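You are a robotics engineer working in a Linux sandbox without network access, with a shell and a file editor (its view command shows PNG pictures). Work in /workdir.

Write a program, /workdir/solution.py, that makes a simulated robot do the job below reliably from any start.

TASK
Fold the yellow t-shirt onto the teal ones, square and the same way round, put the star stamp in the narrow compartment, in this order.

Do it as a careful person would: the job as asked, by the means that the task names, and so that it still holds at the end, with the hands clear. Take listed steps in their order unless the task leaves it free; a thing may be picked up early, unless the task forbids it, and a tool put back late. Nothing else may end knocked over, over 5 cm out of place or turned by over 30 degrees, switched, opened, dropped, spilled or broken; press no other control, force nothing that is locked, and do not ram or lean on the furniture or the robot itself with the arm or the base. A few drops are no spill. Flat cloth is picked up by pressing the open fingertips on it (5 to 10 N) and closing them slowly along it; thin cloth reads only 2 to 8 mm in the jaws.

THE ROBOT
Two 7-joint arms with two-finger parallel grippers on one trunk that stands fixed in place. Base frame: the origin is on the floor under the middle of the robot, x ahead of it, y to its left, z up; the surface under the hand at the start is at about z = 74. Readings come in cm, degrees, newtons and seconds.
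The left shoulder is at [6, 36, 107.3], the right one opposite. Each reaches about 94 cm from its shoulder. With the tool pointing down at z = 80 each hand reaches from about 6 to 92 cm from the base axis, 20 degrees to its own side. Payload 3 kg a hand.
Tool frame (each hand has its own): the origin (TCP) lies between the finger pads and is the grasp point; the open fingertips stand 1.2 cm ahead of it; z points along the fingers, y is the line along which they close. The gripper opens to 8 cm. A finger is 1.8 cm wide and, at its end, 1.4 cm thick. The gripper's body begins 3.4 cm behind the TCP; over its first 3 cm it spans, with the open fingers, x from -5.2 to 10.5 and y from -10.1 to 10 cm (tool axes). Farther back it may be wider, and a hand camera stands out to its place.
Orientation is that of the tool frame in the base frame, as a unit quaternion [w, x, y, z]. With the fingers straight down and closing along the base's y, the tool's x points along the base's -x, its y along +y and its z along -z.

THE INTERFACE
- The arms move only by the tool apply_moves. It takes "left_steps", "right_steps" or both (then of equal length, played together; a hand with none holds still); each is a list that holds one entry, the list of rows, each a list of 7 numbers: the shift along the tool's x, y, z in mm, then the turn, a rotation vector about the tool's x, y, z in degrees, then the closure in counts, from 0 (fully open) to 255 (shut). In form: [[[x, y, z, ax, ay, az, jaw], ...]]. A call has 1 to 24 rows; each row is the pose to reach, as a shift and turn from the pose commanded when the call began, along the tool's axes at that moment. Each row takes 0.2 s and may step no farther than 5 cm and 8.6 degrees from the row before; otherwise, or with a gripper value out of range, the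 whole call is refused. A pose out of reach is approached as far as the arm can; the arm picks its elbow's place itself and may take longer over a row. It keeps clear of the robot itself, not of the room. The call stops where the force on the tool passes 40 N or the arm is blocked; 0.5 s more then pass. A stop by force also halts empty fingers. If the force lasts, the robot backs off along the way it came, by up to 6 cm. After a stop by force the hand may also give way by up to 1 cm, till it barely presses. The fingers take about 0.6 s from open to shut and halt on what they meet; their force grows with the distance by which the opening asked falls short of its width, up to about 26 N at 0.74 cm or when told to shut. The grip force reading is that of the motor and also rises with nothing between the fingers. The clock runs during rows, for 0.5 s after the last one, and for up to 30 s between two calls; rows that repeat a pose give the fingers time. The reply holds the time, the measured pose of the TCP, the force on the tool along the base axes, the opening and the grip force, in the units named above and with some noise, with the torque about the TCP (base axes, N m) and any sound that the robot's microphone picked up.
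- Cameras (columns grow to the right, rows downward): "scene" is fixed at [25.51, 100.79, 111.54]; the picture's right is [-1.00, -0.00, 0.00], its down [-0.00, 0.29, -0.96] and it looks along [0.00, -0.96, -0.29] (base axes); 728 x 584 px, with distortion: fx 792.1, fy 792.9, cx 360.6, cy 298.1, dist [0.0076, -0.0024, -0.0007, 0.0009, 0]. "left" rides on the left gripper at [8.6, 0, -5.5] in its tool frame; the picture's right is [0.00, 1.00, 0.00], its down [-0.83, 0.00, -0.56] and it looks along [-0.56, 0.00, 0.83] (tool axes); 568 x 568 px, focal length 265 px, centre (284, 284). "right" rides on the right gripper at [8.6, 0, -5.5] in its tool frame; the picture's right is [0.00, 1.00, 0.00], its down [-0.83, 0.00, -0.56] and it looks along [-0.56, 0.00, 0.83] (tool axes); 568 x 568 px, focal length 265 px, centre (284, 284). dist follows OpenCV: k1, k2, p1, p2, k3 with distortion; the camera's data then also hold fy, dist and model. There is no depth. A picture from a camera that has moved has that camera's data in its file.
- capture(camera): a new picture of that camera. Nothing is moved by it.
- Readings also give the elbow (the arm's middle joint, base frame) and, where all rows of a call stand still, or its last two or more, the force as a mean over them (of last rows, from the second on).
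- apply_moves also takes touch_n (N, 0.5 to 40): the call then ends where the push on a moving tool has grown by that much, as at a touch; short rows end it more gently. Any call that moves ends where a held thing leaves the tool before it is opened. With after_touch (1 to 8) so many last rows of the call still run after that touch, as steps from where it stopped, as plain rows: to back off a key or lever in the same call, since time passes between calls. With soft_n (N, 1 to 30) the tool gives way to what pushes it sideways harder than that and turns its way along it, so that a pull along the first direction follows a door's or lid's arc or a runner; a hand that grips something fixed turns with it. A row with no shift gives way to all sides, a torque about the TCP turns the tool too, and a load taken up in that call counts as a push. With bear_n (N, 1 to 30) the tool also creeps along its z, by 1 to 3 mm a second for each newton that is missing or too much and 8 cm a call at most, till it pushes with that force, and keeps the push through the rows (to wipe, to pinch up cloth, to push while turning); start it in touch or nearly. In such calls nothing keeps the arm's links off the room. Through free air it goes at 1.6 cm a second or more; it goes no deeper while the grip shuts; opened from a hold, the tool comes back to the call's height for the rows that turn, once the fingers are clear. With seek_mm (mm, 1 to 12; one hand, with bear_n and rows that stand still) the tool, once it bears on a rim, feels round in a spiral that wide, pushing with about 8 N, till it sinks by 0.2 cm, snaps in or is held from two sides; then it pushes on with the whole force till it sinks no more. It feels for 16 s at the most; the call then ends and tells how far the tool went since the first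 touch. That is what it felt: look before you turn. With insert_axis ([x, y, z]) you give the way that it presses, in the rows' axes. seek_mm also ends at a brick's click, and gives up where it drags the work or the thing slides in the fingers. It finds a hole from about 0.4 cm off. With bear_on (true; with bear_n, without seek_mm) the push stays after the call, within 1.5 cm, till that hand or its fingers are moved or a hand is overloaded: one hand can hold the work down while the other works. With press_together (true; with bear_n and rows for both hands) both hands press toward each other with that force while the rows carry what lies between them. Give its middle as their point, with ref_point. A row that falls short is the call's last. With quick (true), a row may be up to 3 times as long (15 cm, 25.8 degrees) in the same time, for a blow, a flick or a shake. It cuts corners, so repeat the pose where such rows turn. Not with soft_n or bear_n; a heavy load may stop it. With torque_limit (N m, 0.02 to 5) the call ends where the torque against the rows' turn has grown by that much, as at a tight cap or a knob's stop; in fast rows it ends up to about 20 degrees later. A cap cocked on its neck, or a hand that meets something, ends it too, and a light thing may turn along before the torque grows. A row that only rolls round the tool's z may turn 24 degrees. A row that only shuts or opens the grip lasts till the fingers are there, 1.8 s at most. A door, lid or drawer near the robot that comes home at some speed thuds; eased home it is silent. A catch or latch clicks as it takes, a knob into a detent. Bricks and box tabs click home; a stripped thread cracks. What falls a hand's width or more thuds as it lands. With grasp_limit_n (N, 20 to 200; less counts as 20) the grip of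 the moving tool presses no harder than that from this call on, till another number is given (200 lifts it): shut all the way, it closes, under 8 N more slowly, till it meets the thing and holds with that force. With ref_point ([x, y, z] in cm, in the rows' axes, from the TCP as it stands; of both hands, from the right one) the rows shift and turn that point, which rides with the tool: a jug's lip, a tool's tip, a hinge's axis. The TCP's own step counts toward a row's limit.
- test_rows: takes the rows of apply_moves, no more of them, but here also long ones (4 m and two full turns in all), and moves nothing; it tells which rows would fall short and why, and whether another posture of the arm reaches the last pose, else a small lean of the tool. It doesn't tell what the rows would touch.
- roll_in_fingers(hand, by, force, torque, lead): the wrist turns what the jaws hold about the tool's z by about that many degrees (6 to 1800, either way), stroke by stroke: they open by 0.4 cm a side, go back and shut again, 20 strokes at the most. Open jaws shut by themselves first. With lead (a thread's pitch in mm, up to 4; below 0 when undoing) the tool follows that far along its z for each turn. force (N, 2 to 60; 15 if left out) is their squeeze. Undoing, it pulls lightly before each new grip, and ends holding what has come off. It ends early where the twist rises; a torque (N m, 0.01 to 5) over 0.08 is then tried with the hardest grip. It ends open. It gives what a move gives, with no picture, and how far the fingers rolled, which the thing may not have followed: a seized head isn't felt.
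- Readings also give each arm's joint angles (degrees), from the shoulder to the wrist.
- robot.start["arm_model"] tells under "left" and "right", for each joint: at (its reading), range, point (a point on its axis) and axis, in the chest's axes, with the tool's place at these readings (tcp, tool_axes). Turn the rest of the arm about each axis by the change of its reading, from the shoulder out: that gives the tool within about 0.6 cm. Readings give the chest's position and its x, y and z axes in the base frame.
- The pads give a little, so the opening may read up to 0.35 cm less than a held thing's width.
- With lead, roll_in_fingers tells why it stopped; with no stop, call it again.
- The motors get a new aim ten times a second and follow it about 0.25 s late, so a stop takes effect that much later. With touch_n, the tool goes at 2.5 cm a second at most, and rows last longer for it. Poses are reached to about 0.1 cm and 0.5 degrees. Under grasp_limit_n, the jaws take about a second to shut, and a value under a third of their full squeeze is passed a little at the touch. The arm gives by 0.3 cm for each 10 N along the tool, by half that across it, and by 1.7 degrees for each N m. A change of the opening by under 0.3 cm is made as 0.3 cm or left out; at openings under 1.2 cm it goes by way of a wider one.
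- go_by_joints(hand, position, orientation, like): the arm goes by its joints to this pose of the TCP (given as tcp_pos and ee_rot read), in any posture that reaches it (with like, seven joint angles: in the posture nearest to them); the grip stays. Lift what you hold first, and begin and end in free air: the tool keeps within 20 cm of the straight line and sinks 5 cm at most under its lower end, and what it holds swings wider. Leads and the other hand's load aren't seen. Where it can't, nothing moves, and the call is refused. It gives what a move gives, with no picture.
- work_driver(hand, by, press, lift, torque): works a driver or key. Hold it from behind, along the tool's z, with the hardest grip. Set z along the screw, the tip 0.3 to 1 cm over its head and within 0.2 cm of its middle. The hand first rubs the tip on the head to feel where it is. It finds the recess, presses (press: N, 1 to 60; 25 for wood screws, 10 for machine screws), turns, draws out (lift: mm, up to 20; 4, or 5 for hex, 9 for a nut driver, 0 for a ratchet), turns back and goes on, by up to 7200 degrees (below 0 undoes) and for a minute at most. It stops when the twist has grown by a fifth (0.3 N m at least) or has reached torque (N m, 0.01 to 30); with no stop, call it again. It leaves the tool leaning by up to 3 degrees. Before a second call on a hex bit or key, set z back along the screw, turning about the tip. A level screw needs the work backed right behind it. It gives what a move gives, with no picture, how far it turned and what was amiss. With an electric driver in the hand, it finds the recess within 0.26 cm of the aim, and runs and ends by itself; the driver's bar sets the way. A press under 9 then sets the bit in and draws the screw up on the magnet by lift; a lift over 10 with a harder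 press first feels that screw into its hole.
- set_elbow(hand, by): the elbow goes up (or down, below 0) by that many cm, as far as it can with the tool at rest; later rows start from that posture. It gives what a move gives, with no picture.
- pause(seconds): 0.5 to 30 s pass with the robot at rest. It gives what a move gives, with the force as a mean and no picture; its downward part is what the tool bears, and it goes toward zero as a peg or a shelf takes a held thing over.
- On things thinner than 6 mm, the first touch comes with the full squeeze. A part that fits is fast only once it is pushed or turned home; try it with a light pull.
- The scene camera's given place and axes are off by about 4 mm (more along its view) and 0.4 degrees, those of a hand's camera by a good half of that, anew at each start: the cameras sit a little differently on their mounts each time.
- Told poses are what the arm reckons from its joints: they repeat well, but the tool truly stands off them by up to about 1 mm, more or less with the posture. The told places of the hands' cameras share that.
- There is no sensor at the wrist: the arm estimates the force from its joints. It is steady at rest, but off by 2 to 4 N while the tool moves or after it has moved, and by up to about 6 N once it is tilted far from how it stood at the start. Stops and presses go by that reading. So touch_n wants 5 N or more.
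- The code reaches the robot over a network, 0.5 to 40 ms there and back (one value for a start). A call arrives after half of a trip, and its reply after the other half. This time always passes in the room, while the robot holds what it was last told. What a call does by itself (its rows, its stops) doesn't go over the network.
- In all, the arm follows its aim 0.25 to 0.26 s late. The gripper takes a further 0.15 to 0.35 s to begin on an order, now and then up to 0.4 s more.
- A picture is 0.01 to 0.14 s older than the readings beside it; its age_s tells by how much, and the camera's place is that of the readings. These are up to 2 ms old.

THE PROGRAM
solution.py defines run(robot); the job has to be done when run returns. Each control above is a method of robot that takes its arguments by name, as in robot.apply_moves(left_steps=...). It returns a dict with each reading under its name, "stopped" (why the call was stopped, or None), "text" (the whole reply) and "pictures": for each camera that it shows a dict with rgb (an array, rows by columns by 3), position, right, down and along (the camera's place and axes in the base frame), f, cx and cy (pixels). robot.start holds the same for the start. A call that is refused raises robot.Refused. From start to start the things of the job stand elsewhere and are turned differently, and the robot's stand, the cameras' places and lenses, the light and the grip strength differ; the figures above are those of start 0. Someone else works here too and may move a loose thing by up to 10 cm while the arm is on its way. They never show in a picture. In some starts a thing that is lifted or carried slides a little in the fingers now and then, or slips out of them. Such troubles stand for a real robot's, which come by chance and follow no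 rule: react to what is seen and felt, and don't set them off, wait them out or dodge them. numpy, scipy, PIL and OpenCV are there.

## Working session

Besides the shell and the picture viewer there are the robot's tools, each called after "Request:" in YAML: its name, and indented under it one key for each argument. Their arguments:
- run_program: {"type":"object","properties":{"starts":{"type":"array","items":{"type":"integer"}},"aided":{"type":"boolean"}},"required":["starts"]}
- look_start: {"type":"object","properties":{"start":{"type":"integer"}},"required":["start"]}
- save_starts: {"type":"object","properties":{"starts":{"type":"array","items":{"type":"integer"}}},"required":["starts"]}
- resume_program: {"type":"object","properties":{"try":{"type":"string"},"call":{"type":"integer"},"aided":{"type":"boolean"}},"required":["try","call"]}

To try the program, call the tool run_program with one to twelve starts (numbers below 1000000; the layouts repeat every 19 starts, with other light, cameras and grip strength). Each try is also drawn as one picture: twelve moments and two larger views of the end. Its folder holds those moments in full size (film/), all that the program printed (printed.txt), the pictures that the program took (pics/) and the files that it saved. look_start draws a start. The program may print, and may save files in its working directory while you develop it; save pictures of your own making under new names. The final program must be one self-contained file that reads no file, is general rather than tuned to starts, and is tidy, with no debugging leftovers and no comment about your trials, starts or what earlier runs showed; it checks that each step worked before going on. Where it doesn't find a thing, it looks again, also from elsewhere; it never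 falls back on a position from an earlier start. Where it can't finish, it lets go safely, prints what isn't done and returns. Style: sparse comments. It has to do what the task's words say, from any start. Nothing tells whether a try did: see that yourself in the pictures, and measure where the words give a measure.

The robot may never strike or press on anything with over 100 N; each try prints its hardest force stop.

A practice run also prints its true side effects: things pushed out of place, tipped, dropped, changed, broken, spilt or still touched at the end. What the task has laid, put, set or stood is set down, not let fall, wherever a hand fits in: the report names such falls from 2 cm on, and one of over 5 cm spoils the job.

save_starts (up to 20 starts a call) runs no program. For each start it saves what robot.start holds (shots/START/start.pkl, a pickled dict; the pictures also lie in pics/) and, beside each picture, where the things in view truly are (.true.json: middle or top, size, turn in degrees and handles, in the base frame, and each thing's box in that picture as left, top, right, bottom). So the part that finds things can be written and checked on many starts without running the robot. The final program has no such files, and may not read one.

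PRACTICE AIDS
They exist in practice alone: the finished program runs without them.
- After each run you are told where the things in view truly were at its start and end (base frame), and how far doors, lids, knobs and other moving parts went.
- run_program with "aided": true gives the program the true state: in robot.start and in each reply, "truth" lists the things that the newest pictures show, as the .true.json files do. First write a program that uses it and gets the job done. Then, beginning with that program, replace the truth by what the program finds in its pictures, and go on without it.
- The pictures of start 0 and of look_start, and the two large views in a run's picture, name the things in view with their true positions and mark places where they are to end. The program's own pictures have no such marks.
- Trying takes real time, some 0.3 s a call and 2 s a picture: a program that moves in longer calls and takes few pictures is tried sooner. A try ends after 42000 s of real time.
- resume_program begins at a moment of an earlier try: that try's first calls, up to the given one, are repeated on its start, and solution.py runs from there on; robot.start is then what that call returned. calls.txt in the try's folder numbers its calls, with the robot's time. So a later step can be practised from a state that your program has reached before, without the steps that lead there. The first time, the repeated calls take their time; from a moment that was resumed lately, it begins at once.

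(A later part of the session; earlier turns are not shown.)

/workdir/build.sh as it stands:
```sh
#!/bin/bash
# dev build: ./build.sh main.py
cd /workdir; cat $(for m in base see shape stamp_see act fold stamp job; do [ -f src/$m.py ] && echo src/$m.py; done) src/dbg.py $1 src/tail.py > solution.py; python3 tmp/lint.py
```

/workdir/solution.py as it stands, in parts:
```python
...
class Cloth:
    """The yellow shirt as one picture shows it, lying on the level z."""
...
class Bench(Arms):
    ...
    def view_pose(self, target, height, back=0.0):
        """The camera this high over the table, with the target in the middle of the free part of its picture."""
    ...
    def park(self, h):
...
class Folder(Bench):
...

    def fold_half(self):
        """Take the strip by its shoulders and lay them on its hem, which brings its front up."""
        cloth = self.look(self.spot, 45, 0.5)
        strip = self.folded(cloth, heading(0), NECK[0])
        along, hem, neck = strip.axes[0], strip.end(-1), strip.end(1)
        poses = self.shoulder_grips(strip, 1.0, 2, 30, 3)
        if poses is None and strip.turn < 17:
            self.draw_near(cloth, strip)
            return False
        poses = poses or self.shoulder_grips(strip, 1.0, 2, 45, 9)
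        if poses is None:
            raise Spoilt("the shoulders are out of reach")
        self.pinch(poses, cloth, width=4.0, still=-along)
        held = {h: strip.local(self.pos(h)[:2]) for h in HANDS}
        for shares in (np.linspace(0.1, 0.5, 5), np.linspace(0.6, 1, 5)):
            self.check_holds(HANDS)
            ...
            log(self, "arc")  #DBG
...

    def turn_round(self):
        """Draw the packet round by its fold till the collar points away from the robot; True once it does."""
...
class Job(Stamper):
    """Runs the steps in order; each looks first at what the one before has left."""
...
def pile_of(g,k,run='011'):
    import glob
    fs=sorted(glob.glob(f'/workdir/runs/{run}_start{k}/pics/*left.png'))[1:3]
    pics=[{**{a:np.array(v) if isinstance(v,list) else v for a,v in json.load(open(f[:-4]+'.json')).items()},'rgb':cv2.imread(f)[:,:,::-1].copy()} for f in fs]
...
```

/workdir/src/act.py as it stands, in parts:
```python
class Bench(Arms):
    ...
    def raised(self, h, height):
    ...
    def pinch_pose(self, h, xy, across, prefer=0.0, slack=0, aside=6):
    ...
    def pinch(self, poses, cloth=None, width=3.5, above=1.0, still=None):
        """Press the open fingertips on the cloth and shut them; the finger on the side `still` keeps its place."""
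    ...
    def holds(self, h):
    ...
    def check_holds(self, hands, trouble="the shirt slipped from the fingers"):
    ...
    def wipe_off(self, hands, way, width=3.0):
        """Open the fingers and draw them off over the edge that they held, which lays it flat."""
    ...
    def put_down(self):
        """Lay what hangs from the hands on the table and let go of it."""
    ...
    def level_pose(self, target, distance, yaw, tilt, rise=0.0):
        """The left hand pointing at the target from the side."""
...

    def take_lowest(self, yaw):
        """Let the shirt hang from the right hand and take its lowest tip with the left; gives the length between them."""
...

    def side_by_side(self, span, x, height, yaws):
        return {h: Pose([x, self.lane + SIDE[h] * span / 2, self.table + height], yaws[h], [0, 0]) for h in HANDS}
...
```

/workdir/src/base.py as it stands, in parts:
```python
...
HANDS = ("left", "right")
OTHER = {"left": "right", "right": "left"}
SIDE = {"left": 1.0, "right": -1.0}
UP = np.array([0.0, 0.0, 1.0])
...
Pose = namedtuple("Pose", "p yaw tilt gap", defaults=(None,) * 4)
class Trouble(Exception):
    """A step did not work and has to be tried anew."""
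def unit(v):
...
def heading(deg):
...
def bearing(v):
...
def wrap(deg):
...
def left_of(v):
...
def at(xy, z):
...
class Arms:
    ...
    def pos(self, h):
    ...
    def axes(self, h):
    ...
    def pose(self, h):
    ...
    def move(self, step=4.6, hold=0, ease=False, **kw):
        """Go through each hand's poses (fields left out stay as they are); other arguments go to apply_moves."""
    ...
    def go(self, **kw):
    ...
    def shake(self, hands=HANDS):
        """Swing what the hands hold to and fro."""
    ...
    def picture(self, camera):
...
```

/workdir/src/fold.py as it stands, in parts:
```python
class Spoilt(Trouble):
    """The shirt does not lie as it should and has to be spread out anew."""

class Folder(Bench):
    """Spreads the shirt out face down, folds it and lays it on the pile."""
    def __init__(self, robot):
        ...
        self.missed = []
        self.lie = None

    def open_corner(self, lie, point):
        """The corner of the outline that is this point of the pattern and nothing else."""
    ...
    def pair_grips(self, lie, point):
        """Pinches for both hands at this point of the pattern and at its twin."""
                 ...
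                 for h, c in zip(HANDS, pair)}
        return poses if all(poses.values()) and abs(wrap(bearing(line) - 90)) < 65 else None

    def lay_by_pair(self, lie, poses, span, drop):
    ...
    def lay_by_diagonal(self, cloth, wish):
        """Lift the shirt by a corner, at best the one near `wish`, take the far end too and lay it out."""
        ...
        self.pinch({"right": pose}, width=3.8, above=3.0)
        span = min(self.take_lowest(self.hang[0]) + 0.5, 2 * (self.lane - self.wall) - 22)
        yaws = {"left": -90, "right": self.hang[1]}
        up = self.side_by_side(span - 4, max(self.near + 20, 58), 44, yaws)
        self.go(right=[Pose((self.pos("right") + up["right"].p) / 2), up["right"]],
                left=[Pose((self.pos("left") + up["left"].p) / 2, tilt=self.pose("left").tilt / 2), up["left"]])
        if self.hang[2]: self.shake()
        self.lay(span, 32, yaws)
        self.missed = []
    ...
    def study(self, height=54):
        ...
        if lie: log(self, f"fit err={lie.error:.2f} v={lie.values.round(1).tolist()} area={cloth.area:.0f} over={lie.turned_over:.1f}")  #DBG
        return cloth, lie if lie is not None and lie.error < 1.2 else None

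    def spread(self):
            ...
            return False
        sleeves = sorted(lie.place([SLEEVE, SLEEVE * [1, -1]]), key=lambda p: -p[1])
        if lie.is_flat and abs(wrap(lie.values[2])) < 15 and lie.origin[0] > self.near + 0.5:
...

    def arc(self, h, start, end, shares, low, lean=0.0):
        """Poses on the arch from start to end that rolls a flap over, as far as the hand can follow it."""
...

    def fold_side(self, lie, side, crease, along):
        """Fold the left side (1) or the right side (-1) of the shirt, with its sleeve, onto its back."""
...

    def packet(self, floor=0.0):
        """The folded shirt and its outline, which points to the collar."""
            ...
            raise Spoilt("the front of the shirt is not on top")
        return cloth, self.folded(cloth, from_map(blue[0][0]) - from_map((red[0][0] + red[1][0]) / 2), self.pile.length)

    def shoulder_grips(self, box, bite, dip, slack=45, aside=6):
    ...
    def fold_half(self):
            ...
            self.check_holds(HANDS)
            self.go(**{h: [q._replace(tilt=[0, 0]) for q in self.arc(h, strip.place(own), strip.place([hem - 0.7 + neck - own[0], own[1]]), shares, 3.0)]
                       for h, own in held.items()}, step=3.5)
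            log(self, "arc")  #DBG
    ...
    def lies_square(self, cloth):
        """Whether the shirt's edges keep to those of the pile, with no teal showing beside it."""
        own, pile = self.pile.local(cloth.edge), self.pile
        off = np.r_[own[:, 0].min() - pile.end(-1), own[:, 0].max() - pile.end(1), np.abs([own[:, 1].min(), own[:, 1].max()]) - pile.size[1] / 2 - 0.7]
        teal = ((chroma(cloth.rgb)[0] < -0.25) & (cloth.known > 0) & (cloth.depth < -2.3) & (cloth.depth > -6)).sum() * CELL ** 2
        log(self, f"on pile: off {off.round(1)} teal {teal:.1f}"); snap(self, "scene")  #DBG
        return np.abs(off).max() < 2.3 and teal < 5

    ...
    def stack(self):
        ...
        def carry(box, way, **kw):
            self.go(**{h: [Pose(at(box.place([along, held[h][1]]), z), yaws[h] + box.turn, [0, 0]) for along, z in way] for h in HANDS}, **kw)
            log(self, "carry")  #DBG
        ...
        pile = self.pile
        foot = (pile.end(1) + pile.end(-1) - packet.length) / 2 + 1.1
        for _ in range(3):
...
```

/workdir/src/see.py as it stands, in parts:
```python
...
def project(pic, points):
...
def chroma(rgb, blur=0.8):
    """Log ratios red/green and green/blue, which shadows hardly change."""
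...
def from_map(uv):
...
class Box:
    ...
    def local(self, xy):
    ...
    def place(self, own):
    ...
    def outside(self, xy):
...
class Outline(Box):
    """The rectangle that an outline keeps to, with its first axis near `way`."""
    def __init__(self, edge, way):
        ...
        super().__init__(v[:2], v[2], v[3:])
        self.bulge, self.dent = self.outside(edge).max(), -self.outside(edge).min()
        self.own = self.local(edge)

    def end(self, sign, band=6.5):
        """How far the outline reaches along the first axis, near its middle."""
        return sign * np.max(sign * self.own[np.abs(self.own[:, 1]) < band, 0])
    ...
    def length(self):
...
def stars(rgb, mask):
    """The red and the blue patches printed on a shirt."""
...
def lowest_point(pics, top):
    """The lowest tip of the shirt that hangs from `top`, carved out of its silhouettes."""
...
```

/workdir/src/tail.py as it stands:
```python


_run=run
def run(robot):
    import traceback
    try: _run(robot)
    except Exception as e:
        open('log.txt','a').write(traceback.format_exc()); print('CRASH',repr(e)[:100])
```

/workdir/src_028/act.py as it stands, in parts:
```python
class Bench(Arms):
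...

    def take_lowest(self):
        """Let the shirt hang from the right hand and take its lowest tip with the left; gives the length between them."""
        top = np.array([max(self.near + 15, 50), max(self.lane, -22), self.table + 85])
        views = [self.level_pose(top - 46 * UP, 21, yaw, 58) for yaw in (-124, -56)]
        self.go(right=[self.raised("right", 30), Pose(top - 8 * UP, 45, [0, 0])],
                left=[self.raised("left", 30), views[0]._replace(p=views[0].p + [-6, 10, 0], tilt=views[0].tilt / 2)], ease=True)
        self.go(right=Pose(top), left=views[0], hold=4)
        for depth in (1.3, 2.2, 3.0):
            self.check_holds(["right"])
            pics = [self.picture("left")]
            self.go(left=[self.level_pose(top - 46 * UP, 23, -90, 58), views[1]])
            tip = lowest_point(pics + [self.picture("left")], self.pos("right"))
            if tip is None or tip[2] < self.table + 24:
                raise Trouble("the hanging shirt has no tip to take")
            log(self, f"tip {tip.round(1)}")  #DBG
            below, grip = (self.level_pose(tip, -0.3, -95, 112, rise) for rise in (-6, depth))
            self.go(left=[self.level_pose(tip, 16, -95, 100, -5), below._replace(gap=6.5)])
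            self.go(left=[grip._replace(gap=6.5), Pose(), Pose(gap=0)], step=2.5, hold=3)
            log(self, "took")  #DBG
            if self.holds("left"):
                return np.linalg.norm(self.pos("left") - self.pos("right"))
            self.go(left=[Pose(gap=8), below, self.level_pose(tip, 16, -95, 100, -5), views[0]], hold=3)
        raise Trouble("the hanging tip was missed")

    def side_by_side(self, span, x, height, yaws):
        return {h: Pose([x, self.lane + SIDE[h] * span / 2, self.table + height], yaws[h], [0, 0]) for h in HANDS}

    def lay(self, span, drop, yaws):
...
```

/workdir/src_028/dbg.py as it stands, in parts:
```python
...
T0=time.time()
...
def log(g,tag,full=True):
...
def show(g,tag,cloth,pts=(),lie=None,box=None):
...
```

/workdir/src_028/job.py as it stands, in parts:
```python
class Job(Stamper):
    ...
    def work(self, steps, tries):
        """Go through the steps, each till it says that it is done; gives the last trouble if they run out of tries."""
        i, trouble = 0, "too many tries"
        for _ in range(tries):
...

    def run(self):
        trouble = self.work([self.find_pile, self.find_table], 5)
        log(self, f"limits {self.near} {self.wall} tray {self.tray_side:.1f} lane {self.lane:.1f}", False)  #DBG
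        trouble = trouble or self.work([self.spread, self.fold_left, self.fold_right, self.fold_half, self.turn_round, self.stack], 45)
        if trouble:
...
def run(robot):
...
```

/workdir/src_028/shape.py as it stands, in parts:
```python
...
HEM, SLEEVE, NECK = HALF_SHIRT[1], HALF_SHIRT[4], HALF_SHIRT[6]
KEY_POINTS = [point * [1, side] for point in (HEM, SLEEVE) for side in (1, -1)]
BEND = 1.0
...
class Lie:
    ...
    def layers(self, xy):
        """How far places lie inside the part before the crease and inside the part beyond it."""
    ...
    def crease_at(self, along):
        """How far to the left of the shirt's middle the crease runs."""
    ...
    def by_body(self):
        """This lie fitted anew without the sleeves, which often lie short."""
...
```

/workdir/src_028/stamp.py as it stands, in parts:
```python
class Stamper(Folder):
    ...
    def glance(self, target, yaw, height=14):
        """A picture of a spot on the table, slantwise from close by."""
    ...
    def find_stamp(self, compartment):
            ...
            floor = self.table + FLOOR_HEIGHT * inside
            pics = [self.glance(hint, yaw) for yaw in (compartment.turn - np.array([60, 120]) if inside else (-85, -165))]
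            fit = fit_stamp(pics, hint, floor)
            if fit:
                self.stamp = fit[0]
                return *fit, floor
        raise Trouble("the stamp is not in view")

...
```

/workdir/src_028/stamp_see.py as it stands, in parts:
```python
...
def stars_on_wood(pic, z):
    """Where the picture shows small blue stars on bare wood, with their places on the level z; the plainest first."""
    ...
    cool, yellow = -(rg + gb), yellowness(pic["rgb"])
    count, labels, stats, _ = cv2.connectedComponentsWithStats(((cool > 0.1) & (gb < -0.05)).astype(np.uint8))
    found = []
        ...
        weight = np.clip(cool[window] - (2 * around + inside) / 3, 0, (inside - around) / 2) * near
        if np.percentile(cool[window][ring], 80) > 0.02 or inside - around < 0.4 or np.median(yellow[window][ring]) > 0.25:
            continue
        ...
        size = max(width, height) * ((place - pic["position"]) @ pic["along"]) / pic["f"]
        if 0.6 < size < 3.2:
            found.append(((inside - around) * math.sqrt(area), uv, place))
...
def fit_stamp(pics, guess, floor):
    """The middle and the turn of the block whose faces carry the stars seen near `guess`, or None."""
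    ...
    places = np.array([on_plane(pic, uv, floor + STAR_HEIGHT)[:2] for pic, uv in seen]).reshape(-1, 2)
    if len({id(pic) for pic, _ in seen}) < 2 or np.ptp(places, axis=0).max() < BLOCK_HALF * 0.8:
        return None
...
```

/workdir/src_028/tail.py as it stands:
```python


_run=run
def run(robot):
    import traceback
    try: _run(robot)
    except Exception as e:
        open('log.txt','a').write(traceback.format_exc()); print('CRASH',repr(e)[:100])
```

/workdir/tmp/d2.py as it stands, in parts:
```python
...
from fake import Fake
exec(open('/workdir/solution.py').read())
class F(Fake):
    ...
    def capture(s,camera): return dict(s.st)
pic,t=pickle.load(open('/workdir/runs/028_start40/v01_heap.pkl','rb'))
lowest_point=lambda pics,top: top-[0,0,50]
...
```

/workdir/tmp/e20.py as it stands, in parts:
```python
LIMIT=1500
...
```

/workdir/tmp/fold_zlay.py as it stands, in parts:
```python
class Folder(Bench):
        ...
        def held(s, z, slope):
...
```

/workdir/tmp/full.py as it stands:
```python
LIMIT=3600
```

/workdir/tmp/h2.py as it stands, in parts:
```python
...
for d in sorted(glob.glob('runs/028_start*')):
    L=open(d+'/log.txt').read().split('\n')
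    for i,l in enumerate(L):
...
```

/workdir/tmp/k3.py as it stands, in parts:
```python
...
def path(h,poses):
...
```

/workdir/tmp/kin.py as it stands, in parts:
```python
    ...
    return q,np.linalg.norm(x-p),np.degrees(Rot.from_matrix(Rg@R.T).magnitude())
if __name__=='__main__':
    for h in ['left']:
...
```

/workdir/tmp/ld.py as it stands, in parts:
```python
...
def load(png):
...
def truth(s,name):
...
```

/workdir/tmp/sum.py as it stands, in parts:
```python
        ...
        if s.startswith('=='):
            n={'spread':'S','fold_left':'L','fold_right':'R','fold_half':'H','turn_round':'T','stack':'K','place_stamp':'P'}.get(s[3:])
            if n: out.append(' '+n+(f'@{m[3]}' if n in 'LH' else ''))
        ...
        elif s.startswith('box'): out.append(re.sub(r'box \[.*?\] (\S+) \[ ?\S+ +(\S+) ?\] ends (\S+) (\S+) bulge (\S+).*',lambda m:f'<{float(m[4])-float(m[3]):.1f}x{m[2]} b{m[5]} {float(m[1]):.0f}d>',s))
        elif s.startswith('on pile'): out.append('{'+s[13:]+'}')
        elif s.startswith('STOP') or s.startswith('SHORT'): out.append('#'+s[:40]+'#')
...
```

View /workdir/tmp/t.png

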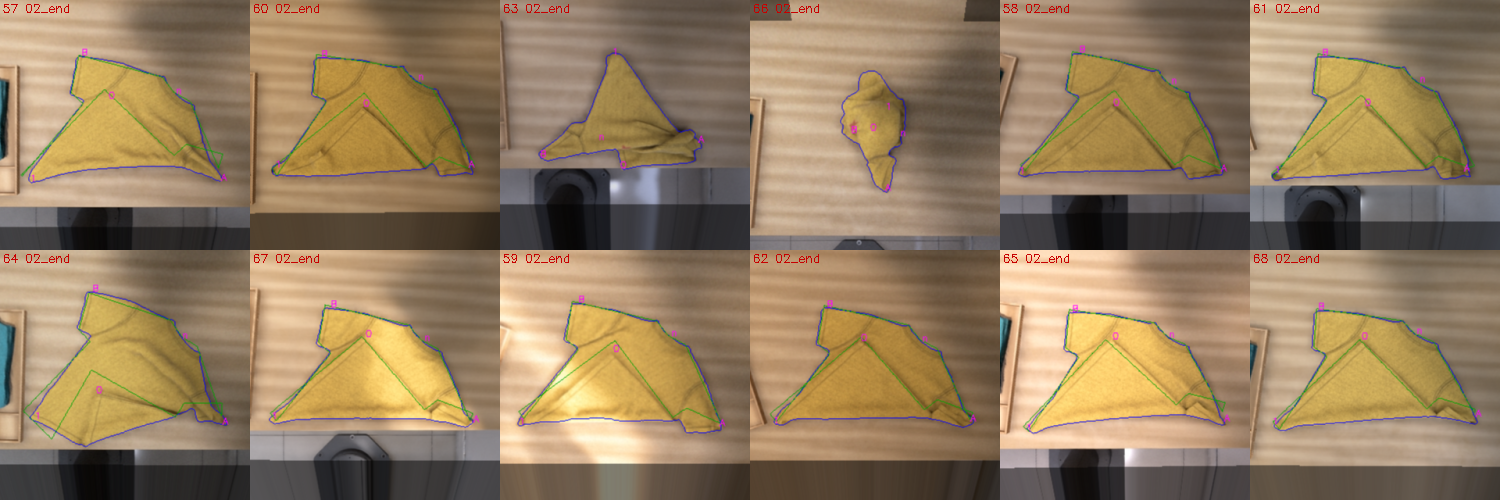

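```bash
cd /workdir && cat > tmp/sub.py <<'E'
def sub(f,a,b,n=1):
    s=open(f).read(); assert s.count(a)>=1,(f,a); open(f,'w').write(s.replace(a,b) if n==0 else s.replace(a,b,n))
def between(f,a,b,new):
    s=open(f).read(); i=s.index(a); j=s.index(b,i) if b else len(s); open(f,'w').write(s[:i]+new+s[j:])
E
python3 - <<'E'
exec(open('tmp/sub.py').read())
f='src/act.py'
between(f,'    def take_lowest(','    def side_by_side','''    def take_lowest(self):
        """Let the shirt hang from the right hand and take its lowest tip with the left; gives the length between them."""
        top = np.array([max(self.near + 15, 50), max(self.lane, -22), self.table + 85])
        views = [self.level_pose(top - 46 * UP, distance, way, 58) for distance, way in ((21, -124), (23, -90), (21, -56))]
        self.go(right=[self.raised("right", 30), Pose(top - 8 * UP, 165, [0, 0])],
                left=[self.raised("left", 30), views[0]._replace(p=views[0].p + [-6, 10, 0], tilt=views[0].tilt / 2)], ease=True)
        for depth, yaw in ((1.3, 165), (2.0, 110), (2.8, 55)):
            self.go(right=Pose(top, yaw), left=views[0], hold=4)
            self.check_holds(["right"])
            pics = [self.picture("left")]
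            for view in views[1:]:
                self.go(left=view)
                pics.append(self.picture("left"))
            tip = lowest_point(pics, self.pos("right"))
            if tip is None or tip[2] < self.table + 24:
                raise Trouble("the hanging shirt has no tip to take")
            log(self, f"tip {tip.round(1)}")  #DBG
            below, grip = (self.level_pose(tip, -0.3, -95, 112, rise) for rise in (-6, depth))
            self.go(left=[self.level_pose(tip, 16, -95, 100, -5), below._replace(gap=6.5)])
            self.go(left=[grip._replace(gap=6.5), Pose(), Pose(gap=0)], step=2.5, hold=3)
            log(self, "took")  #DBG
            if self.holds("left"):
                return np.linalg.norm(self.pos("left") - self.pos("right"))
            self.go(left=[Pose(gap=8), below, self.level_pose(tip, 16, -95, 100, -5), views[0]])
        raise Trouble("the hanging tip was missed")

''')
f='src/fold.py'
sub(f,'''        self.lie = None

''','''        self.lie = None

''')
sub(f,'''        return poses if all(poses.values()) and abs(wrap(bearing(line) - 90)) < 65 else None''',
'''        apart = np.linalg.norm(line) > 1.7 * point[1]
        return poses if all(poses.values()) and apart and abs(wrap(bearing(line) - 90)) < 65 else None''')
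sub(f,'''        span = min(self.take_lowest(self.hang[0]) + 0.5, 2 * (self.lane - self.wall) - 22)
        yaws = {"left": -90, "right": self.hang[1]}
''','''        span = min(self.take_lowest() + 0.5, 2 * (self.lane - self.wall) - 26)
        yaws = {"left": -90, "right": self.pose("right").yaw}
''')
sub(f,'''        if self.hang[2]: self.shake()
''','''        self.shake()
''')
sub(f,'lie.error < 1.2 else None','lie.error < 1.35 else None')
between(f,'        sleeves = sorted(lie.place','    def arc(','''        turn = abs(wrap(lie.values[2]))
        if any(stars(cloth.rgb, cloth.mask)) and turn < 90:
            # Lifting it by the sleeve on the left swaps the hands, which turns the shirt over.
            self.lay_by_diagonal(cloth, lie.place(SLEEVE))
            return False
        if lie.is_flat and turn < 15 and lie.origin[0] > self.near + 0.5:
            self.lie = lie.by_body()
            return True
        for point, drop in ((HEM, NECK[0]), (SLEEVE, SLEEVE[0] + 1)):
            poses = self.pair_grips(lie, point)
            if poses:
                self.lay_by_pair(lie, poses, 2 * point[1] - 2.2, drop)
                return False
        self.lay_by_diagonal(cloth, min(lie.place([SLEEVE, SLEEVE * [1, -1]]), key=lambda p: p[1]))
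        return False

    def flat_lie(self):
        """How the spread shirt lies; a look serves only once."""
        lie, self.lie = self.lie, None
        if lie is None:
            lie = self.study()[1]
            if lie is None or not lie.is_flat or abs(wrap(lie.values[2])) > 20:
                raise Spoilt("the shirt does not lie flat")
            lie = lie.by_body()
        return lie

    def sleeve_grip(self, h, lie, side):
        """The tip of the left (1) or the right (-1) sleeve, and the pinch on it."""
        along, out, edge = lie.axes[0], side * lie.axes[1], lie.cloth.edge
        tip = edge[np.argmax(edge @ (out + 0.3 * along))]
        return tip, self.pinch_pose(h, tip - 1.2 * out - 0.4 * along, out, slack=30)

    def smooth(self):
        """Draw sleeves that lie short out to their full length."""
        lie = self.flat_lie()
        poses, pulls, out = {}, {}, {h: SIDE[h] * lie.axes[1] for h in HANDS}
        for h in HANDS:
            tip, poses[h] = self.sleeve_grip(h, lie, SIDE[h])
            pulls[h] = lie.place(SLEEVE * [1, SIDE[h]]) - tip
        log(self, f"slack {[lie.axes @ pulls[h] for h in HANDS]}", False)  #DBG
        if max(pulls[h] @ out[h] for h in HANDS) < 1.6 or not all(poses.values()):
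            self.lie = lie
            return True
        show(self, "smooth", lie.cloth, [q.p for q in poses.values()], lie)  #DBG
        self.pinch(poses, lie.cloth, still={h: -out[h] for h in HANDS})
        self.go(**{h: Pose(self.pos(h) + 0.9 * UP) for h in HANDS})
        self.move(**{h: Pose(self.pos(h) + at(pulls[h] + 0.5 * out[h], 0)) for h in HANDS}, step=0.5, touch_n=7)
        log(self, f"drawn {self.state['left_force']} {self.state['right_force']}")  #DBG
        self.go(**{h: [Pose(gap=1.5), Pose(gap=3), Pose(), Pose(self.pos(h) + 9 * UP)] for h in HANDS})
        return True

''')
between(f,'    def fold_side(','    def packet(','''    def fold_side(self, lie, side, crease):
        """Fold the left side (1) or the right side (-1) onto the back; `crease` is off the middle at hem and neck."""
        foot, head = lie.origin + np.array([[0, side * crease[0]], [NECK[0], side * crease[1]]]) @ lie.axes
        out = side * left_of(unit(head - foot))
        far = "left" if side > 0 else "right"
        hem = min(lie.cloth.corners, key=lambda c: np.linalg.norm(c.p - lie.place(HEM * [1, side]))).p
        foot = foot - out * max(0.0, 6.0 - (hem - foot) @ out)
        poses = {far: self.sleeve_grip(far, lie, side)[1],
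                 OTHER[far]: self.pinch_pose(OTHER[far], hem - 0.6 * out + 1.0 * lie.axes[0], out, slack=30)}
        show(self, "side", lie.cloth, [q.p for q in poses.values() if q], lie)  #DBG
        if not all(poses.values()):
            raise Spoilt("the side of the shirt is out of reach")
        self.pinch(poses, lie.cloth, still=-out)
        draw = out * (np.clip(min(self.tray_side - 4.5, 8) - hem[1], 0.5, 14) if side > 0 else 0.5)
        self.go(**{h: [Pose(self.pos(h) + 0.7 * UP), Pose(self.pos(h) + at(draw, 3.5 if h == far else 0.8))] for h in HANDS}, step=3.0)
        self.check_holds(HANDS)
        ways, across = {}, side * left_of(unit(head - foot))
        for h in HANDS:
            start = self.pos(h)[:2]
            end = start - across * (2 * (start - foot - draw) @ across - BEND)
            ways[h] = self.arc(h, start, end, np.linspace(0.1, 1, 10), 2.3, 18 if side < 0 and h != far else 0)
        self.go(**ways, hold=1)
        log(self, "over")  #DBG
        self.wipe_off(HANDS, -out)
        self.spot = lie.cloth.centre + draw - 4 * out

    @property
    def creases(self):
        """How far off the middle the sides are folded, at hem and neck; the hem is kept narrower, so that it stays hidden."""
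        return self.pile.size[1] / 2 - np.array([0.9, 0.1])

    def fold_left(self):
        self.fold_side(self.flat_lie(), 1, self.creases - [0.3, 0])
        return True

    def fold_right(self):
        cloth, lie = self.study(50)
        if lie is None:
            raise Spoilt("the left side is not folded well")
        lie = lie.by_body()
        off = np.array([lie.crease_at(0), lie.crease_at(NECK[0])]) - self.creases - BEND / 2
        log(self, f"left crease off {np.round(off, 1)}", False)  #DBG
        if np.any(np.abs(off) > [3.0, 2.4]):
            show(self, "bad", cloth, lie=lie)  #DBG
            raise Spoilt("the left side is not folded well")
        self.fold_side(lie, -1, self.creases - off * [0.8, 0.35])
        return True

    def folded(self, cloth, way, length):
        """The shirt's outline, if it is a rectangle of this length and of the pile's width."""
        self.spot = cloth.centre
        box = Outline(cloth.edge, way)
        show(self, "box", cloth, box=box)  #DBG
        log(self, f"box {box.centre.round(1)} {box.turn:.1f} {box.size.round(1)} ends {box.end(-1):.1f} {box.end(1):.1f} bulge {box.bulge[0]:.1f}/{box.bulge[1]:.1f} dent {box.dent:.1f}")  #DBG
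        misfit = [box.length - length - 0.7, box.size[1] - self.pile.size[1] - 1.0]
        if np.abs(misfit).max() > 2.2 or np.any(box.bulge > [2.2, 1.6]):
            raise Spoilt("the shirt is not folded square")
        return box

''')
sub(f,'''        return cloth, self.folded(cloth, from_map(blue[0][0]) - from_map((red[0][0] + red[1][0]) / 2), self.pile.length)
''','''        star = from_map(blue[0][0])
        box = self.folded(cloth, star - from_map((red[0][0] + red[1][0]) / 2), self.pile.length)
        log(self, f"star {box.local(star).round(1)}", False)  #DBG
        if abs(box.local(star)[1]) > 2.1:
            raise Spoilt("the collar is not in the middle")
        return cloth, box
''')
sub(f,'''q._replace(tilt=[0, 0]) for q in self.arc(h, strip.place(own), strip.place([hem - 0.7 + neck - own[0], own[1]]), shares, 3.0)]
                       for h, own in held.items()}, step=3.5)''','''q._replace(tilt=lean_apart(h, strip))
                           for q in self.arc(h, strip.place(own), strip.place([hem - 0.7 + neck - own[0], own[1]]), shares, 3.0)]
                       for h, own in held.items()}, step=3.5)''')
sub(f,'''class Folder(''','''def lean_apart(h, box):
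    """The lean that keeps the wrists of two hands side by side clear of each other."""
    return -6 * SIDE[h] * box.axes[1]


class Folder(''')
sub(f,'''yaws[h] + box.turn, [0, 0]) for along, z in way] for h in HANDS}, **kw)''','''yaws[h] + box.turn, lean_apart(h, box)) for along, z in way]
                       for h in HANDS}, **kw)''')
sub(f,'- packet.length) / 2 + 1.1','- packet.length) / 2 + 0.5')
between(f,'        own, pile = self.pile.local(cloth.edge)','        teal = (','''        own, pile = self.pile.local(cloth.edge), self.pile
        off = np.r_[pile.end(-1) - own[:, 0].min(), own[:, 0].max() - pile.end(1), np.abs([own[:, 1].min(), own[:, 1].max()]) - pile.size[1] / 2] - 0.7
''')
sub(f,'np.abs(off).max() < 2.3 and','np.abs(off).max() < 2.1 and')
sub('src/see.py','''        self.bulge, self.dent = self.outside(edge).max(), -self.outside(edge).min()
        self.own = self.local(edge)
''','''        self.own = self.local(edge)
        self.bulge = np.abs(self.own).max(0) - self.size / 2
        self.dent = -self.outside(edge).min()  #DBG
''')
f='src/job.py'
between(f,'        i, trouble = 0,','    def run(self)','''        i, mishaps, trouble = 0, 0, "too many tries"
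        for _ in range(tries):
            try:
                log(self, "== " + steps[i].__name__, False)  #DBG
                i, mishaps = i + bool(steps[i]()), 0
            except (Trouble, self.robot.Refused) as error:
                log(self, f"TROUBLE {type(error).__name__} {str(error)[:200]}")  #DBG
                trouble, mishaps = str(error), mishaps + 1
                if isinstance(error, Spoilt) or mishaps > 3:
                    i, mishaps = 0, 0
                self.put_down()
            if i == len(steps):
                return None
            if time.time() - T0 > LIMIT: break  #DBG
        return trouble

''')
sub(f,'self.spread, self.fold_left,','self.spread, self.smooth, self.fold_left,')
sub(f,'self.stack], 45)','self.stack], 60)')
sub('tmp/sum.py',"'spread':'S',","'spread':'S','smooth':'M',")
sub('tmp/sum.py',"        elif s.startswith('on pile')","        elif s.startswith('star '): out.append('*'+s[5:].strip('[] ').split()[-1])\n        elif s.startswith('drawn'): out.append('~')\n        elif s.startswith('on pile')")
E
cat > tmp/s2.py <<'E'
import os; os.environ['MODS']='base see shape stamp_see'
exec(open('/workdir/tmp/ld.py').read())
os.chdir('/workdir/tmp/dry')
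tot=[0,0,0,0]
sets=[(f'/workdir/shots/{k}/pics/*scene.png',k) for k in range(19)]+[(d+'/pics/*.png',int(d.split('start')[-1])%19) for d in sorted(glob.glob('/workdir/runs/02[56]_*'))]+[('/workdir/runs/028_start55/pics/1[89]*.png',17),('/workdir/runs/028_start55/pics/2[012]*.png',17)]
for pat,k in sets:
    t=truth(k,'stamp'); out=[]
    c=np.array(t['centre'][:2]); 
    for f in sorted(glob.glob(pat))[:22]:
        p=load(f); S=stars_on_wood(p,75.4)
        exp=0
        for j in range(4):
            n=heading(t['yaw']+90*j); q=at(c+1.9*n,75.4); v=unit(p['position']-q); uv=project(p,q)
            exp+= v[:2]@n>0.4 and 0<uv[0]<p['rgb'].shape[1] and 0<uv[1]<(400 if 'scene' not in f else 584) and np.linalg.norm(p['position']-q)<(30 if 'scene' not in f else 100)
        hit=sum(np.linalg.norm(pl[:2]-c)<4.5 for _,pl in S); fp=sum(np.linalg.norm(pl[:2]-c)>=4.5 and 22<pl[0]<85 and -30<pl[1]<65 for _,pl in S)
        if exp or fp: out.append(f'{hit}/{exp}'+(f'+{fp}' if fp else ''))
        tot[0]+=min(hit,exp); tot[1]+=exp; tot[2]+=fp
    if len(sys.argv)>1: print(pat.split('/')[3],' '.join(out),end=' | ')
print(tot)
E
python3 tmp/s2.py v
```

```text
0 1/1 | 1 1/1 | 2 1/1 | 3 1/1 | 4 1/1 | 5  | 6 1/1 | 7 2/2 | 8 1/1 | 9 1/1 | 10 2/2 | 11 1/1 | 12 2/2 | 13  | 14 1/2 | 15 1/2 | 16 2/2 | 17  | 18 2/2 | 025_start21 2/2 2/2 | 025_start22 0/0+1 1/1 0/0+1 1/0+1 1/1 | 025_start24 2/2 2/2 | 025_start25 1/0+2 0/0+2 0/0+1 | 025_start26 1/1 1/0+1 1/1 1/1 | 025_start28 1/2 1/1 1/2 | 025_start29 1/0+1 1/2 0/0+1 1/0+1 1/2 | 025_start30 2/1+1 | 025_start33 1/0+1 | 025_start35 1/1 1/1 | 025_start36 1/0+1 0/0+1 0/0+1 1/0+1 | 025_start37 1/1 | 026_start28 1/2 1/2 1/1 2/2 1/1 0/0+1 0/0+1 0/0+1 0/2+1 0/1+2 0/0+1 | 026_start37 1/1 1/1 0/1 1/1 1/1 0/1+1 0/1 0/0+1 0/1+1 0/0+1 0/0+1 0/1+1 0/0+1 0/0+1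 0/1+1 | 028_start55 2/2 1/1 1/1 1/1 1/1 1/1 1/1 0/0+1 | 028_start55 1/0+1 1/1 1/1 0/0+1 0/0+1 | [np.int64(63), np.int64(80), np.int64(38), 0]
```

```bash
cd /workdir && python3 - <<'E'
exec(open('tmp/sub.py').read())
f='src/stamp_see.py'
sub(f,'''((cool > 0.1) & (gb < -0.05)).astype(np.uint8))''','''((cool > wood + 0.33) & (gb < 0.04)).astype(np.uint8))''')
sub(f,'''    count, labels''','''    wood = max(np.median(np.r_[cool[(cool < -0.15) & (yellow < 0.2)], -0.3]), -0.42)
    count, labels''')
sub(f,'''if np.percentile(cool[window][ring], 80) > 0.02 or inside - around < 0.4 or''','''if np.percentile(cool[window][ring], 80) > wood + 0.3 or inside - around < 0.36 or''')
E
python3 tmp/s2.py v; python3 tmp/s1.py | grep -v cool
```

```text
0 1/1 | 1 1/1 | 2 1/1 | 3 1/1 | 4 1/1 | 5  | 6 1/1 | 7 2/2 | 8 1/1 | 9 1/1 | 10 2/2 | 11 2/1 | 12 2/2 | 13  | 14 2/2 | 15 1/2 | 16 2/2 | 17  | 18 2/2 | 025_start21 2/2 2/2 | 025_start22 0/0+1 1/1 1/1 | 025_start24 2/2 2/2 | 025_start25  | 025_start26 1/1 1/0+1 1/1 1/1 | 025_start28 1/2 1/1 1/2 | 025_start29 2/2 1/0+1 2/2 | 025_start30 2/1+1 | 025_start33  | 025_start35 1/1 1/1 | 025_start36 1/0+1 | 025_start37 1/1 | 026_start28 1/2 1/2 1/1 1/2 1/1 0/0+1 0/0+2 0/0+1 0/2+1 0/1+2 0/0+1 | 026_start37 1/1 1/1 1/1 1/1 1/1 0/1+1 0/1 0/0+1 0/1+1 0/0+1 0/0+1 0/1+1 0/0+1 0/0+1 0/1+1 | 028_start55 2/2 1/1 1/1 1/1 2/1 1/1 1/1 0/0+1 | 028_start55 1/0+1 1/1 1/1 0/0+1 0/0+1 | [np.int64(66), np.int64(80), np.int64(26), 0]
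183 [(array([274., 340.]), array([36.6, 42.8, 75.4]))]
185 [(array([276., 352.]), array([36.5, 42.7, 75.4]))]
187 [(array([299., 330.]), array([36.6, 42.8, 75.4]))]
189 [(array([272., 332.]), array([36.5, 42.7, 75.4])), (array([301., 327.]), array([37.7, 40.3, 75.4]))]
191 [(array([240., 328.]), array([36.5, 42.8, 75.4]))]
193 [(array([283., 342.]), array([36.5, 42.7, 75.4]))]
```

```bash
cd /workdir && cat > tmp/s3.py <<'E'
import os; os.environ['MODS']='base see shape stamp_see'
exec(open('/workdir/tmp/ld.py').read())
def probe(f,k):
    t=truth(k,'stamp'); c=np.array(t['centre'][:2]); p=load(f)
    rg,gb=chroma(p['rgb'],0.6); cool=-(rg+gb); ims=[]
    for j in range(4):
        n=heading(t['yaw']+90*j); q=at(c+1.9*n,75.4); v=unit(p['position']-q); uv=project(p,q).round().astype(int)
        if v[:2]@n>0.3 and 10<uv[0]<550 and 10<uv[1]<400:
            w=np.s_[uv[1]-8:uv[1]+9,uv[0]-8:uv[0]+9]; i=np.unravel_index(np.argmax(cool[w]),cool[w].shape)
            print(f[-28:],f'cos {v[:2]@n:.2f} max {cool[w].max():.2f} p20 {np.percentile(cool[w],20):.2f} gb {gb[w][i]:.2f} rgb {p["rgb"][w][i]} n>-.05 {((cool[w]>-.05)).sum()} &gb {((cool[w]>-.05)&(gb[w]<.04)).sum()} found',[bool(np.linalg.norm(u-uv)<8) for u,_ in stars_on_wood(p,75.4)])
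probe('runs/028_start55/pics/185_left.png',17)
for f in sorted(glob.glob('runs/026_start28/pics/*left.png'))[:8]: probe(f,9)
E
python3 tmp/s3.py
```

```text
28_start55/pics/185_left.png cos 0.58 max 0.07 p20 -0.58 gb -0.13 rgb [45 43 50] n>-.05 21 &gb 21 found [False]
28_start55/pics/185_left.png cos 0.38 max 0.32 p20 -0.34 gb -0.32 rgb [51 52 76] n>-.05 38 &gb 38 found [True]
26_start28/pics/000_left.png cos 0.43 max 0.85 p20 -0.19 gb -0.59 rgb [ 47  64 122] n>-.05 142 &gb 142 found [True]
26_start28/pics/003_left.png cos 0.37 max 0.46 p20 -0.21 gb -0.35 rgb [ 57  67 108] n>-.05 74 &gb 74 found [True]
26_start28/pics/006_left.png cos 0.34 max 0.70 p20 -0.20 gb -0.50 rgb [ 48  63 112] n>-.05 132 &gb 132 found [True, False]
26_start28/pics/006_left.png cos 0.36 max 0.17 p20 -0.32 gb -0.18 rgb [51 51 63] n>-.05 26 &gb 26 found [False, False]
26_start28/pics/008_left.png cos 0.56 max 1.06 p20 -0.08 gb -0.66 rgb [ 46  72 146] n>-.05 197 &gb 197 found [True]
26_start28/pics/011_left.png cos 0.63 max 0.82 p20 -0.22 gb -0.56 rgb [37 51 94] n>-.05 95 &gb 95 found [True]
26_start28/pics/014_left.png cos 0.49 max 0.32 p20 -0.31 gb -0.27 rgb [43 47 64] n>-.05 46 &gb 46 found [False]
26_start28/pics/014_left.png cos 0.44 max 0.73 p20 -0.18 gb -0.48 rgb [41 57 96] n>-.05 86 &gb 86 found [True]
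26_start28/pics/018_left.png cos 0.46 max 0.65 p20 -0.14 gb -0.47 rgb [45 56 94] n>-.05 191 &gb 191 found [True]
```

```bash
cd /workdir && cat > tmp/s4.py <<'E'
import os; os.environ['MODS']='base see shape stamp_see'
exec(open('/workdir/tmp/ld.py').read())
src=open('src/stamp_see.py').read().replace("        if np.percentile(cool","        if abs(left-U[0])<45 and abs(top-U[1])<45: print('   ',left,top,width,height,area,f'wood {wood:.2f} p80 {np.percentile(cool[window][ring], 80):.2f} around {around:.2f} inside {inside:.2f} yel {np.median(yellow[window][ring]):.2f}')\n        if np.percentile(cool")
exec(src)
for f,k in (('runs/028_start55/pics/185_left.png',17),('runs/026_start28/pics/014_left.png',9),('runs/026_start28/pics/006_left.png',9),('shots/15/pics/000_scene.png',15),('runs/025_start28/pics/006_left.png',9)):
    p=load(f); U=project(p,at(truth(k,'stamp')['centre'],75.4)); print(f); print([u.round() for u,_ in stars_on_wood(p,75.4)])
E
python3 tmp/s4.py
```

```text
runs/028_start55/pics/185_left.png
    301 346 5 5 17 wood -0.35 p80 -0.38 around -0.44 inside 0.06 yel -0.09
    274 348 6 9 30 wood -0.35 p80 -0.26 around -0.30 inside 0.22 yel -0.05
[array([276., 352.])]
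runs/026_start28/pics/014_left.png
    278 333 7 10 45 wood -0.19 p80 -0.12 around -0.15 inside 0.55 yel -0.03
    306 333 6 6 22 wood -0.19 p80 -0.21 around -0.25 inside 0.28 yel -0.04
[array([281., 337.])]
runs/026_start28/pics/006_left.png
    453 88 10 12 57 wood -0.21 p80 -0.04 around -0.11 inside 0.45 yel -0.06
[array([458.,  93.]), array([563., 331.])]
shots/15/pics/000_scene.png
    599 512 10 10 63 wood -0.42 p80 -0.33 around -0.35 inside 0.42 yel -0.01
[array([604., 517.])]
runs/025_start28/pics/006_left.png
    451 93 10 12 55 wood -0.21 p80 -0.04 around -0.12 inside 0.44 yel -0.06
[array([456.,  98.]), array([563., 334.])]
```

```bash
cd /workdir && python3 - <<'E'
exec(open('tmp/sub.py').read())
f='src/stamp_see.py'
sub(f,'0.6 < size < 3.2','0.3 < size < 3.2')
f='src/stamp.py'
sub(f,'''            pics = [self.glance(hint, yaw) for yaw in (compartment.turn - np.array([60, 120]) if inside else (-85, -165))]
            fit = fit_stamp(pics, hint, floor)
            if fit:
                self.stamp = fit[0]
                return *fit, floor
''','''            pics = []
            for yaw in compartment.turn - np.array([60, 120, 90]) if inside else (-85, -165, -40):
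                pics.append(self.glance(hint, yaw))
                fit = fit_stamp(pics, hint, floor)
                if fit:
                    self.stamp = fit[0]
                    return *fit, floor
''')
sub('src/stamp_see.py','''    if len({id(pic) for pic, _ in seen}) < 2 or''','''    if len({id(pic) for pic, _ in seen}) < 2 or''')
E
python3 tmp/s2.py v; python3 tmp/s1.py | grep -v cool; cat tmp/e17.py
```

```text
0 1/1 | 1 1/1 | 2 2/1 | 3 1/1 | 4 1/1 | 5  | 6 1/1 | 7 2/2 | 8 1/1 | 9 1/1 | 10 2/2 | 11 2/1 | 12 2/2 | 13  | 14 2/2 | 15 1/2 | 16 2/2 | 17  | 18 2/2 | 025_start21 2/2 2/2 | 025_start22 0/0+1 1/1 1/1 | 025_start24 2/2 2/2 | 025_start25  | 025_start26 1/1 1/0+1 1/1 1/1 | 025_start28 1/2 1/1 1/2 | 025_start29 2/2 1/0+1 2/2 | 025_start30 2/1+1 | 025_start33  | 025_start35 1/1 1/1 | 025_start36 1/0+1 | 025_start37 1/1 | 026_start28 1/2 1/2 1/1 2/2 1/1 0/0+1 0/0+2 0/0+1 0/2+1 0/1+2 0/0+1 | 026_start37 1/1 1/1 2/1 1/1 2/1 0/1+1 0/1 0/0+1 0/1+1 0/0+1 0/0+1 0/1+1 0/0+1 0/0+1 0/1+1 | 028_start55 2/2+1 1/1 2/1 1/1 2/1 1/1 2/1 1/0+1 | 028_start55 2/0+1 1/1 2/1 0/0+1 0/0+1 0/0+1 | [np.int64(67), np.int64(80), np.int64(28), 0]
183 [(array([274., 340.]), array([36.6, 42.8, 75.4]))]
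185 [(array([276., 352.]), array([36.5, 42.7, 75.4])), (array([303., 348.]), array([37.7, 40.3, 75.4]))]
187 [(array([299., 330.]), array([36.6, 42.8, 75.4]))]
189 [(array([272., 332.]), array([36.5, 42.7, 75.4])), (array([301., 327.]), array([37.7, 40.3, 75.4]))]
191 [(array([240., 328.]), array([36.5, 42.8, 75.4]))]
193 [(array([283., 342.]), array([36.5, 42.7, 75.4]))]


def run(robot):
    g = Stamper(robot)
    try:
        g.find_pile(); g.near=24; g.wall=-64
        for i in range(4):
            try:
                if g.place_stamp(): print('done',i); break
            except Trouble as e:
                log(g, "TROUBLE " + str(e)); print("TROUBLE", e)
        g.park('left')
        log(g,'end')
    except Trouble as e:
        log(g, "TROUBLE " + str(e)); print("TROUBLE", e)
```

```bash
cd /workdir && echo "LIMIT=5000" > tmp/full.py && ./build.sh tmp/full.py && cat > tmp/d3.py <<'E'
import os,sys,glob,re
sys.path.insert(0,'/workdir/tmp'); os.makedirs('/workdir/tmp/dry',exist_ok=True); os.chdir('/workdir/tmp/dry')
from fake import Fake
exec(open('/workdir/solution.py').read())
class F(Fake):
    def apply_moves(s,**kw):
        r=dict(super().apply_moves(**kw),text='')
        return r
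    def capture(s,camera): return dict(s.st)
    def go_by_joints(s,**kw): return dict(s.st)
lowest_point=lambda pics,top: top-[0,0,50]
Cloth.has_moved=lambda s,p: False
def trial(run,views,step,**kw):
    d=f'/workdir/runs/{run}'; k=int(run.split('start')[1])%19
    L=open(d+'/log.txt').read(); r=F(k); g=Job(r)
    g.near,g.wall=map(float,re.search(r'limits (\S+) (\S+)',L).groups())
    pile_of(g,run.split('start')[1],run[:3])
    pics=[pickle.load(open(glob.glob(f'{d}/v{v:02d}_*.pkl')[0],'rb'))[0] for v in views]
    def view(h,target,height,back=0):
        g.park(OTHER[h]); g.go(**{h:g.view_pose(target,height)}); return pics[0]
    g.view=view; g.picture=lambda c: pics[0]; g.find_pile=lambda: True; g.follow_pile=lambda: True
    def ap(h,**kw): pass
    mv=g.move
    def move(**kw):
        if kw.get('step')==0.2: kw={**kw,**{h:Pose(at(kw[h].p,75.5)) for h in HANDS if h in kw}}
        return mv(**kw)
    g.move=move
    for a,v in kw.items(): setattr(g,a,v)
    open('log.txt','w').close()
    try: out=getattr(g,step)()
    except Trouble as e: out=repr(e)
    tags=[l[1:l.index('] t=')] for l in open('log.txt') if l.startswith('[') and not l.startswith('[touch')]
    print(run[4:],views,step,out,round(r.t),re.sub(' +',' ','; '.join(t[:60] for t in tags)).replace('array','')[:230])
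if __name__=='__main__':
    for a in [('028_start39',[6],'smooth'),('028_start55',[4],'smooth'),('028_start42',[5],'smooth'),('028_start55',[4],'fold_left'),('028_start43',[8],'fold_right'),('028_start39',[11],'fold_right'),('028_start54',[9],'fold_right'),
          ('028_start42',[9],'fold_half'),('028_start55',[8],'turn_round'),('028_start54',[12],'turn_round'),('028_start55',[10],'stack'),
          ('028_start40',[3],'spread'),('028_start40',[6],'spread'),('028_start43',[4],'spread'),('028_start43',[9],'spread'),('028_start39',[8],'spread'),('028_start54',[3],'spread')]: trial(*a)
    trial('028_start55',[11],'stack',spot=np.array([48,21.]))
E
python3 tmp/d3.py
```

```text
start39 [6] smooth True 18 fit err=0.73 v=[34.0,-20.1,4.3,99.8,18.1] area=1395 over=-0.; slack [([-0.83314661, 4.42287173]),([-3.65074076,-; pinched; drawn [0.0,0.0,0.0] [0.0,0.0,0.0]
start55 [4] smooth True 4 fit err=0.29 v=[35.6,-20.7,-0.9,179.4,22.1] area=1504 over=-; slack [([0.17035054,0.08302928]),([-0.03762775, 0.
start42 [5] smooth True 18 fit err=0.57 v=[38.4,-24.2,-1.9,-97.0,18.0] area=1414 over=-; slack [([1.64104127,3.28319187]),([-2.09869627,-5.; pinched; drawn [0.0,0.0,0.0] [0.0,0.0,0.0]
start55 [4] fold_left True 20 fit err=0.29 v=[35.6,-20.7,-0.9,179.4,22.1] area=1504 over=-; pinched; over
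start43 [8] fold_right True 20 fit err=0.55 v=[36.2,-14.7,5.9,89.8,12.4] area=1053 over=9.7; left crease off [ 0.4 -1. ]; pinched; over
start39 [11] fold_right True 20 fit err=0.18 v=[34.2,-11.5,-4.0,89.4,13.6] area=1139 over=6.; left crease off [-0.1 1.3]; pinched; over
start54 [9] fold_right Spoilt('the left side is not folded well') 3 fit err=0.23 v=[39.4,-15.6,-6.1,86.2,14.7] area=1216 over=4.; left crease off [2.4 3.2]
start42 [9] fold_half True 21 box [ 55.9 -23.2] 16.7 [42.6 17.9] ends -21.7 22.1 bulge 0.8; left [ 72.2 -10.9 75.4] yaw -73 tilt [ 3. -11.]; right [ 77.3 -24.2 75.4] yaw 107 tilt [-2. -1.]; pinched; arc; arc
start55 [8] turn_round False 25 box [ 43.1 -17.6] -175.5 [20.8 18.9] ends -10.6 11.7 bulge 1; star [-1.5 0.2]; pinched; spun
start54 [12] turn_round Spoilt('the collar is not in the middle') 3 box [ 48.6 -18.6] -172.7 [20.3 19.3] ends -10.4 10.8 bulge 1; star [-1.1 3.1]
start55 [10] stack False 45 box [ 48.8 -19.4] 3.8 [20.8 18.5] ends -10.9 11.5 bulge 1.1/; star [-2.2 -0.1]; left [ 56.6 -11.4 75.4] yaw -86 tilt [-7. -0.]; right [ 58.1 -26.3 75.4] yaw 94 tilt [-7. -0.]; pinched; carry; carry; carry
start40 [3] spread False 48 fit err=0.68 v=[25.9,-43.3,42.8,-180.2,12.1] area=880 over=2; pinched; tip [ 50. -22. 109.]; took; shaken; hangs; laid
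start40 [6] spread False 48 fit err=1.26 v=[20.9,-27.0,-30.2,-166.2,12.0] area=964 over=; pinched; tip [ 50. -22. 109.]; took; shaken; hangs; laid
start43 [4] spread False 49 fit err=1.07 v=[23.6,-10.8,-38.1,-175.2,12.6] area=861 over=; pinched; tip [ 50. -20.5 109. ]; took; shaken; hangs; laid
start43 [9] spread False 51 fit err=0.55 v=[36.1,-14.8,5.9,89.8,12.5] area=1057 over=9.6; pinched; tip [ 50. -20.5 109. ]; took; shaken; hangs; laid
start39 [8] spread False 51 fit err=0.47 v=[32.1,-12.9,-1.4,93.8,14.5] area=1205 over=6.; pinched; tip [ 50. -19.3 109. ]; took; shaken; hangs; laid
start54 [3] spread False 26 fit err=0.92 v=[32.7,-36.5,42.4,-180.6,12.5] area=865 over=2; pinched; hangs; laid
start55 [11] stack True 3 box [49. 21.7] 9.8 [21.4 19. ] ends -10.9 12.1 bulge 1.4/0.; star [-1.4 0.4]; on pile: off [-1.6 1.1 0.2 0.6] teal 0.0
```

```bash
cd /workdir && cat > tmp/d4.py <<'E'
exec(open('/workdir/tmp/d3.py').read().split("if __name__")[0])
oc=Job.open_corner
def oc2(self,lie,point):
    xy = lie.place(point); others = lie.place([q for q in KEY_POINTS if np.any(q != point)])
    seen = min(lie.cloth.corners, key=lambda c: np.linalg.norm(c.p - xy)); r=oc(self,lie,point)
    if point[0]>1: print('   ',point,xy.round(1),seen.p.round(1),f'other {np.linalg.norm(others - xy, axis=1).min():.1f} layers',np.round(lie.layers(xy[None]),1).ravel(),r is not None)
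    return r
Job.open_corner=oc2
pp=Job.pinch_pose
def pp2(self,h,xy,*a,**k):
    r=pp(self,h,xy,*a,**k)
    if r is None: print('    no pose',h,xy.round(1),self.near,self.wall)
    return r
Job.pinch_pose=pp2
trial('028_start40',[6],'spread'); trial('028_start43',[4],'spread')
for s in (57,58,59,60,61,62,64,65,67,68):
    open(f'/workdir/runs/029_start{s}/log.txt','a').write('')
E
python3 tmp/d4.py
```

```text
    [33.3 24.6] [ 62.1 -22.5] [ 61.7 -22. ] other 11.5 layers [  0.1 -11.7] True
    [ 33.3 -24.6] [ 43.7 -63.5] [ 33.6 -58.9] other 34.6 layers [-2.2  0.1] False
start40 [6] spread False 48 fit err=1.26 v=[20.9,-27.0,-30.2,-166.2,12.0] area=964 over=; pinched; tip [ 50. -22. 109.]; took; shaken; hangs; laid
    [33.3 24.6] [ 65.  -11.9] [ 64.5 -11.1] other 10.7 layers [  0.1 -10.8] True
    [ 33.3 -24.6] [ 41.6 -50.1] [ 33.6 -47.3] other 34.6 layers [-2.5  0.1] False
start43 [4] spread False 49 fit err=1.07 v=[23.6,-10.8,-38.1,-175.2,12.6] area=861 over=; pinched; tip [ 50. -20.5 109. ]; took; shaken; hangs; laid
```

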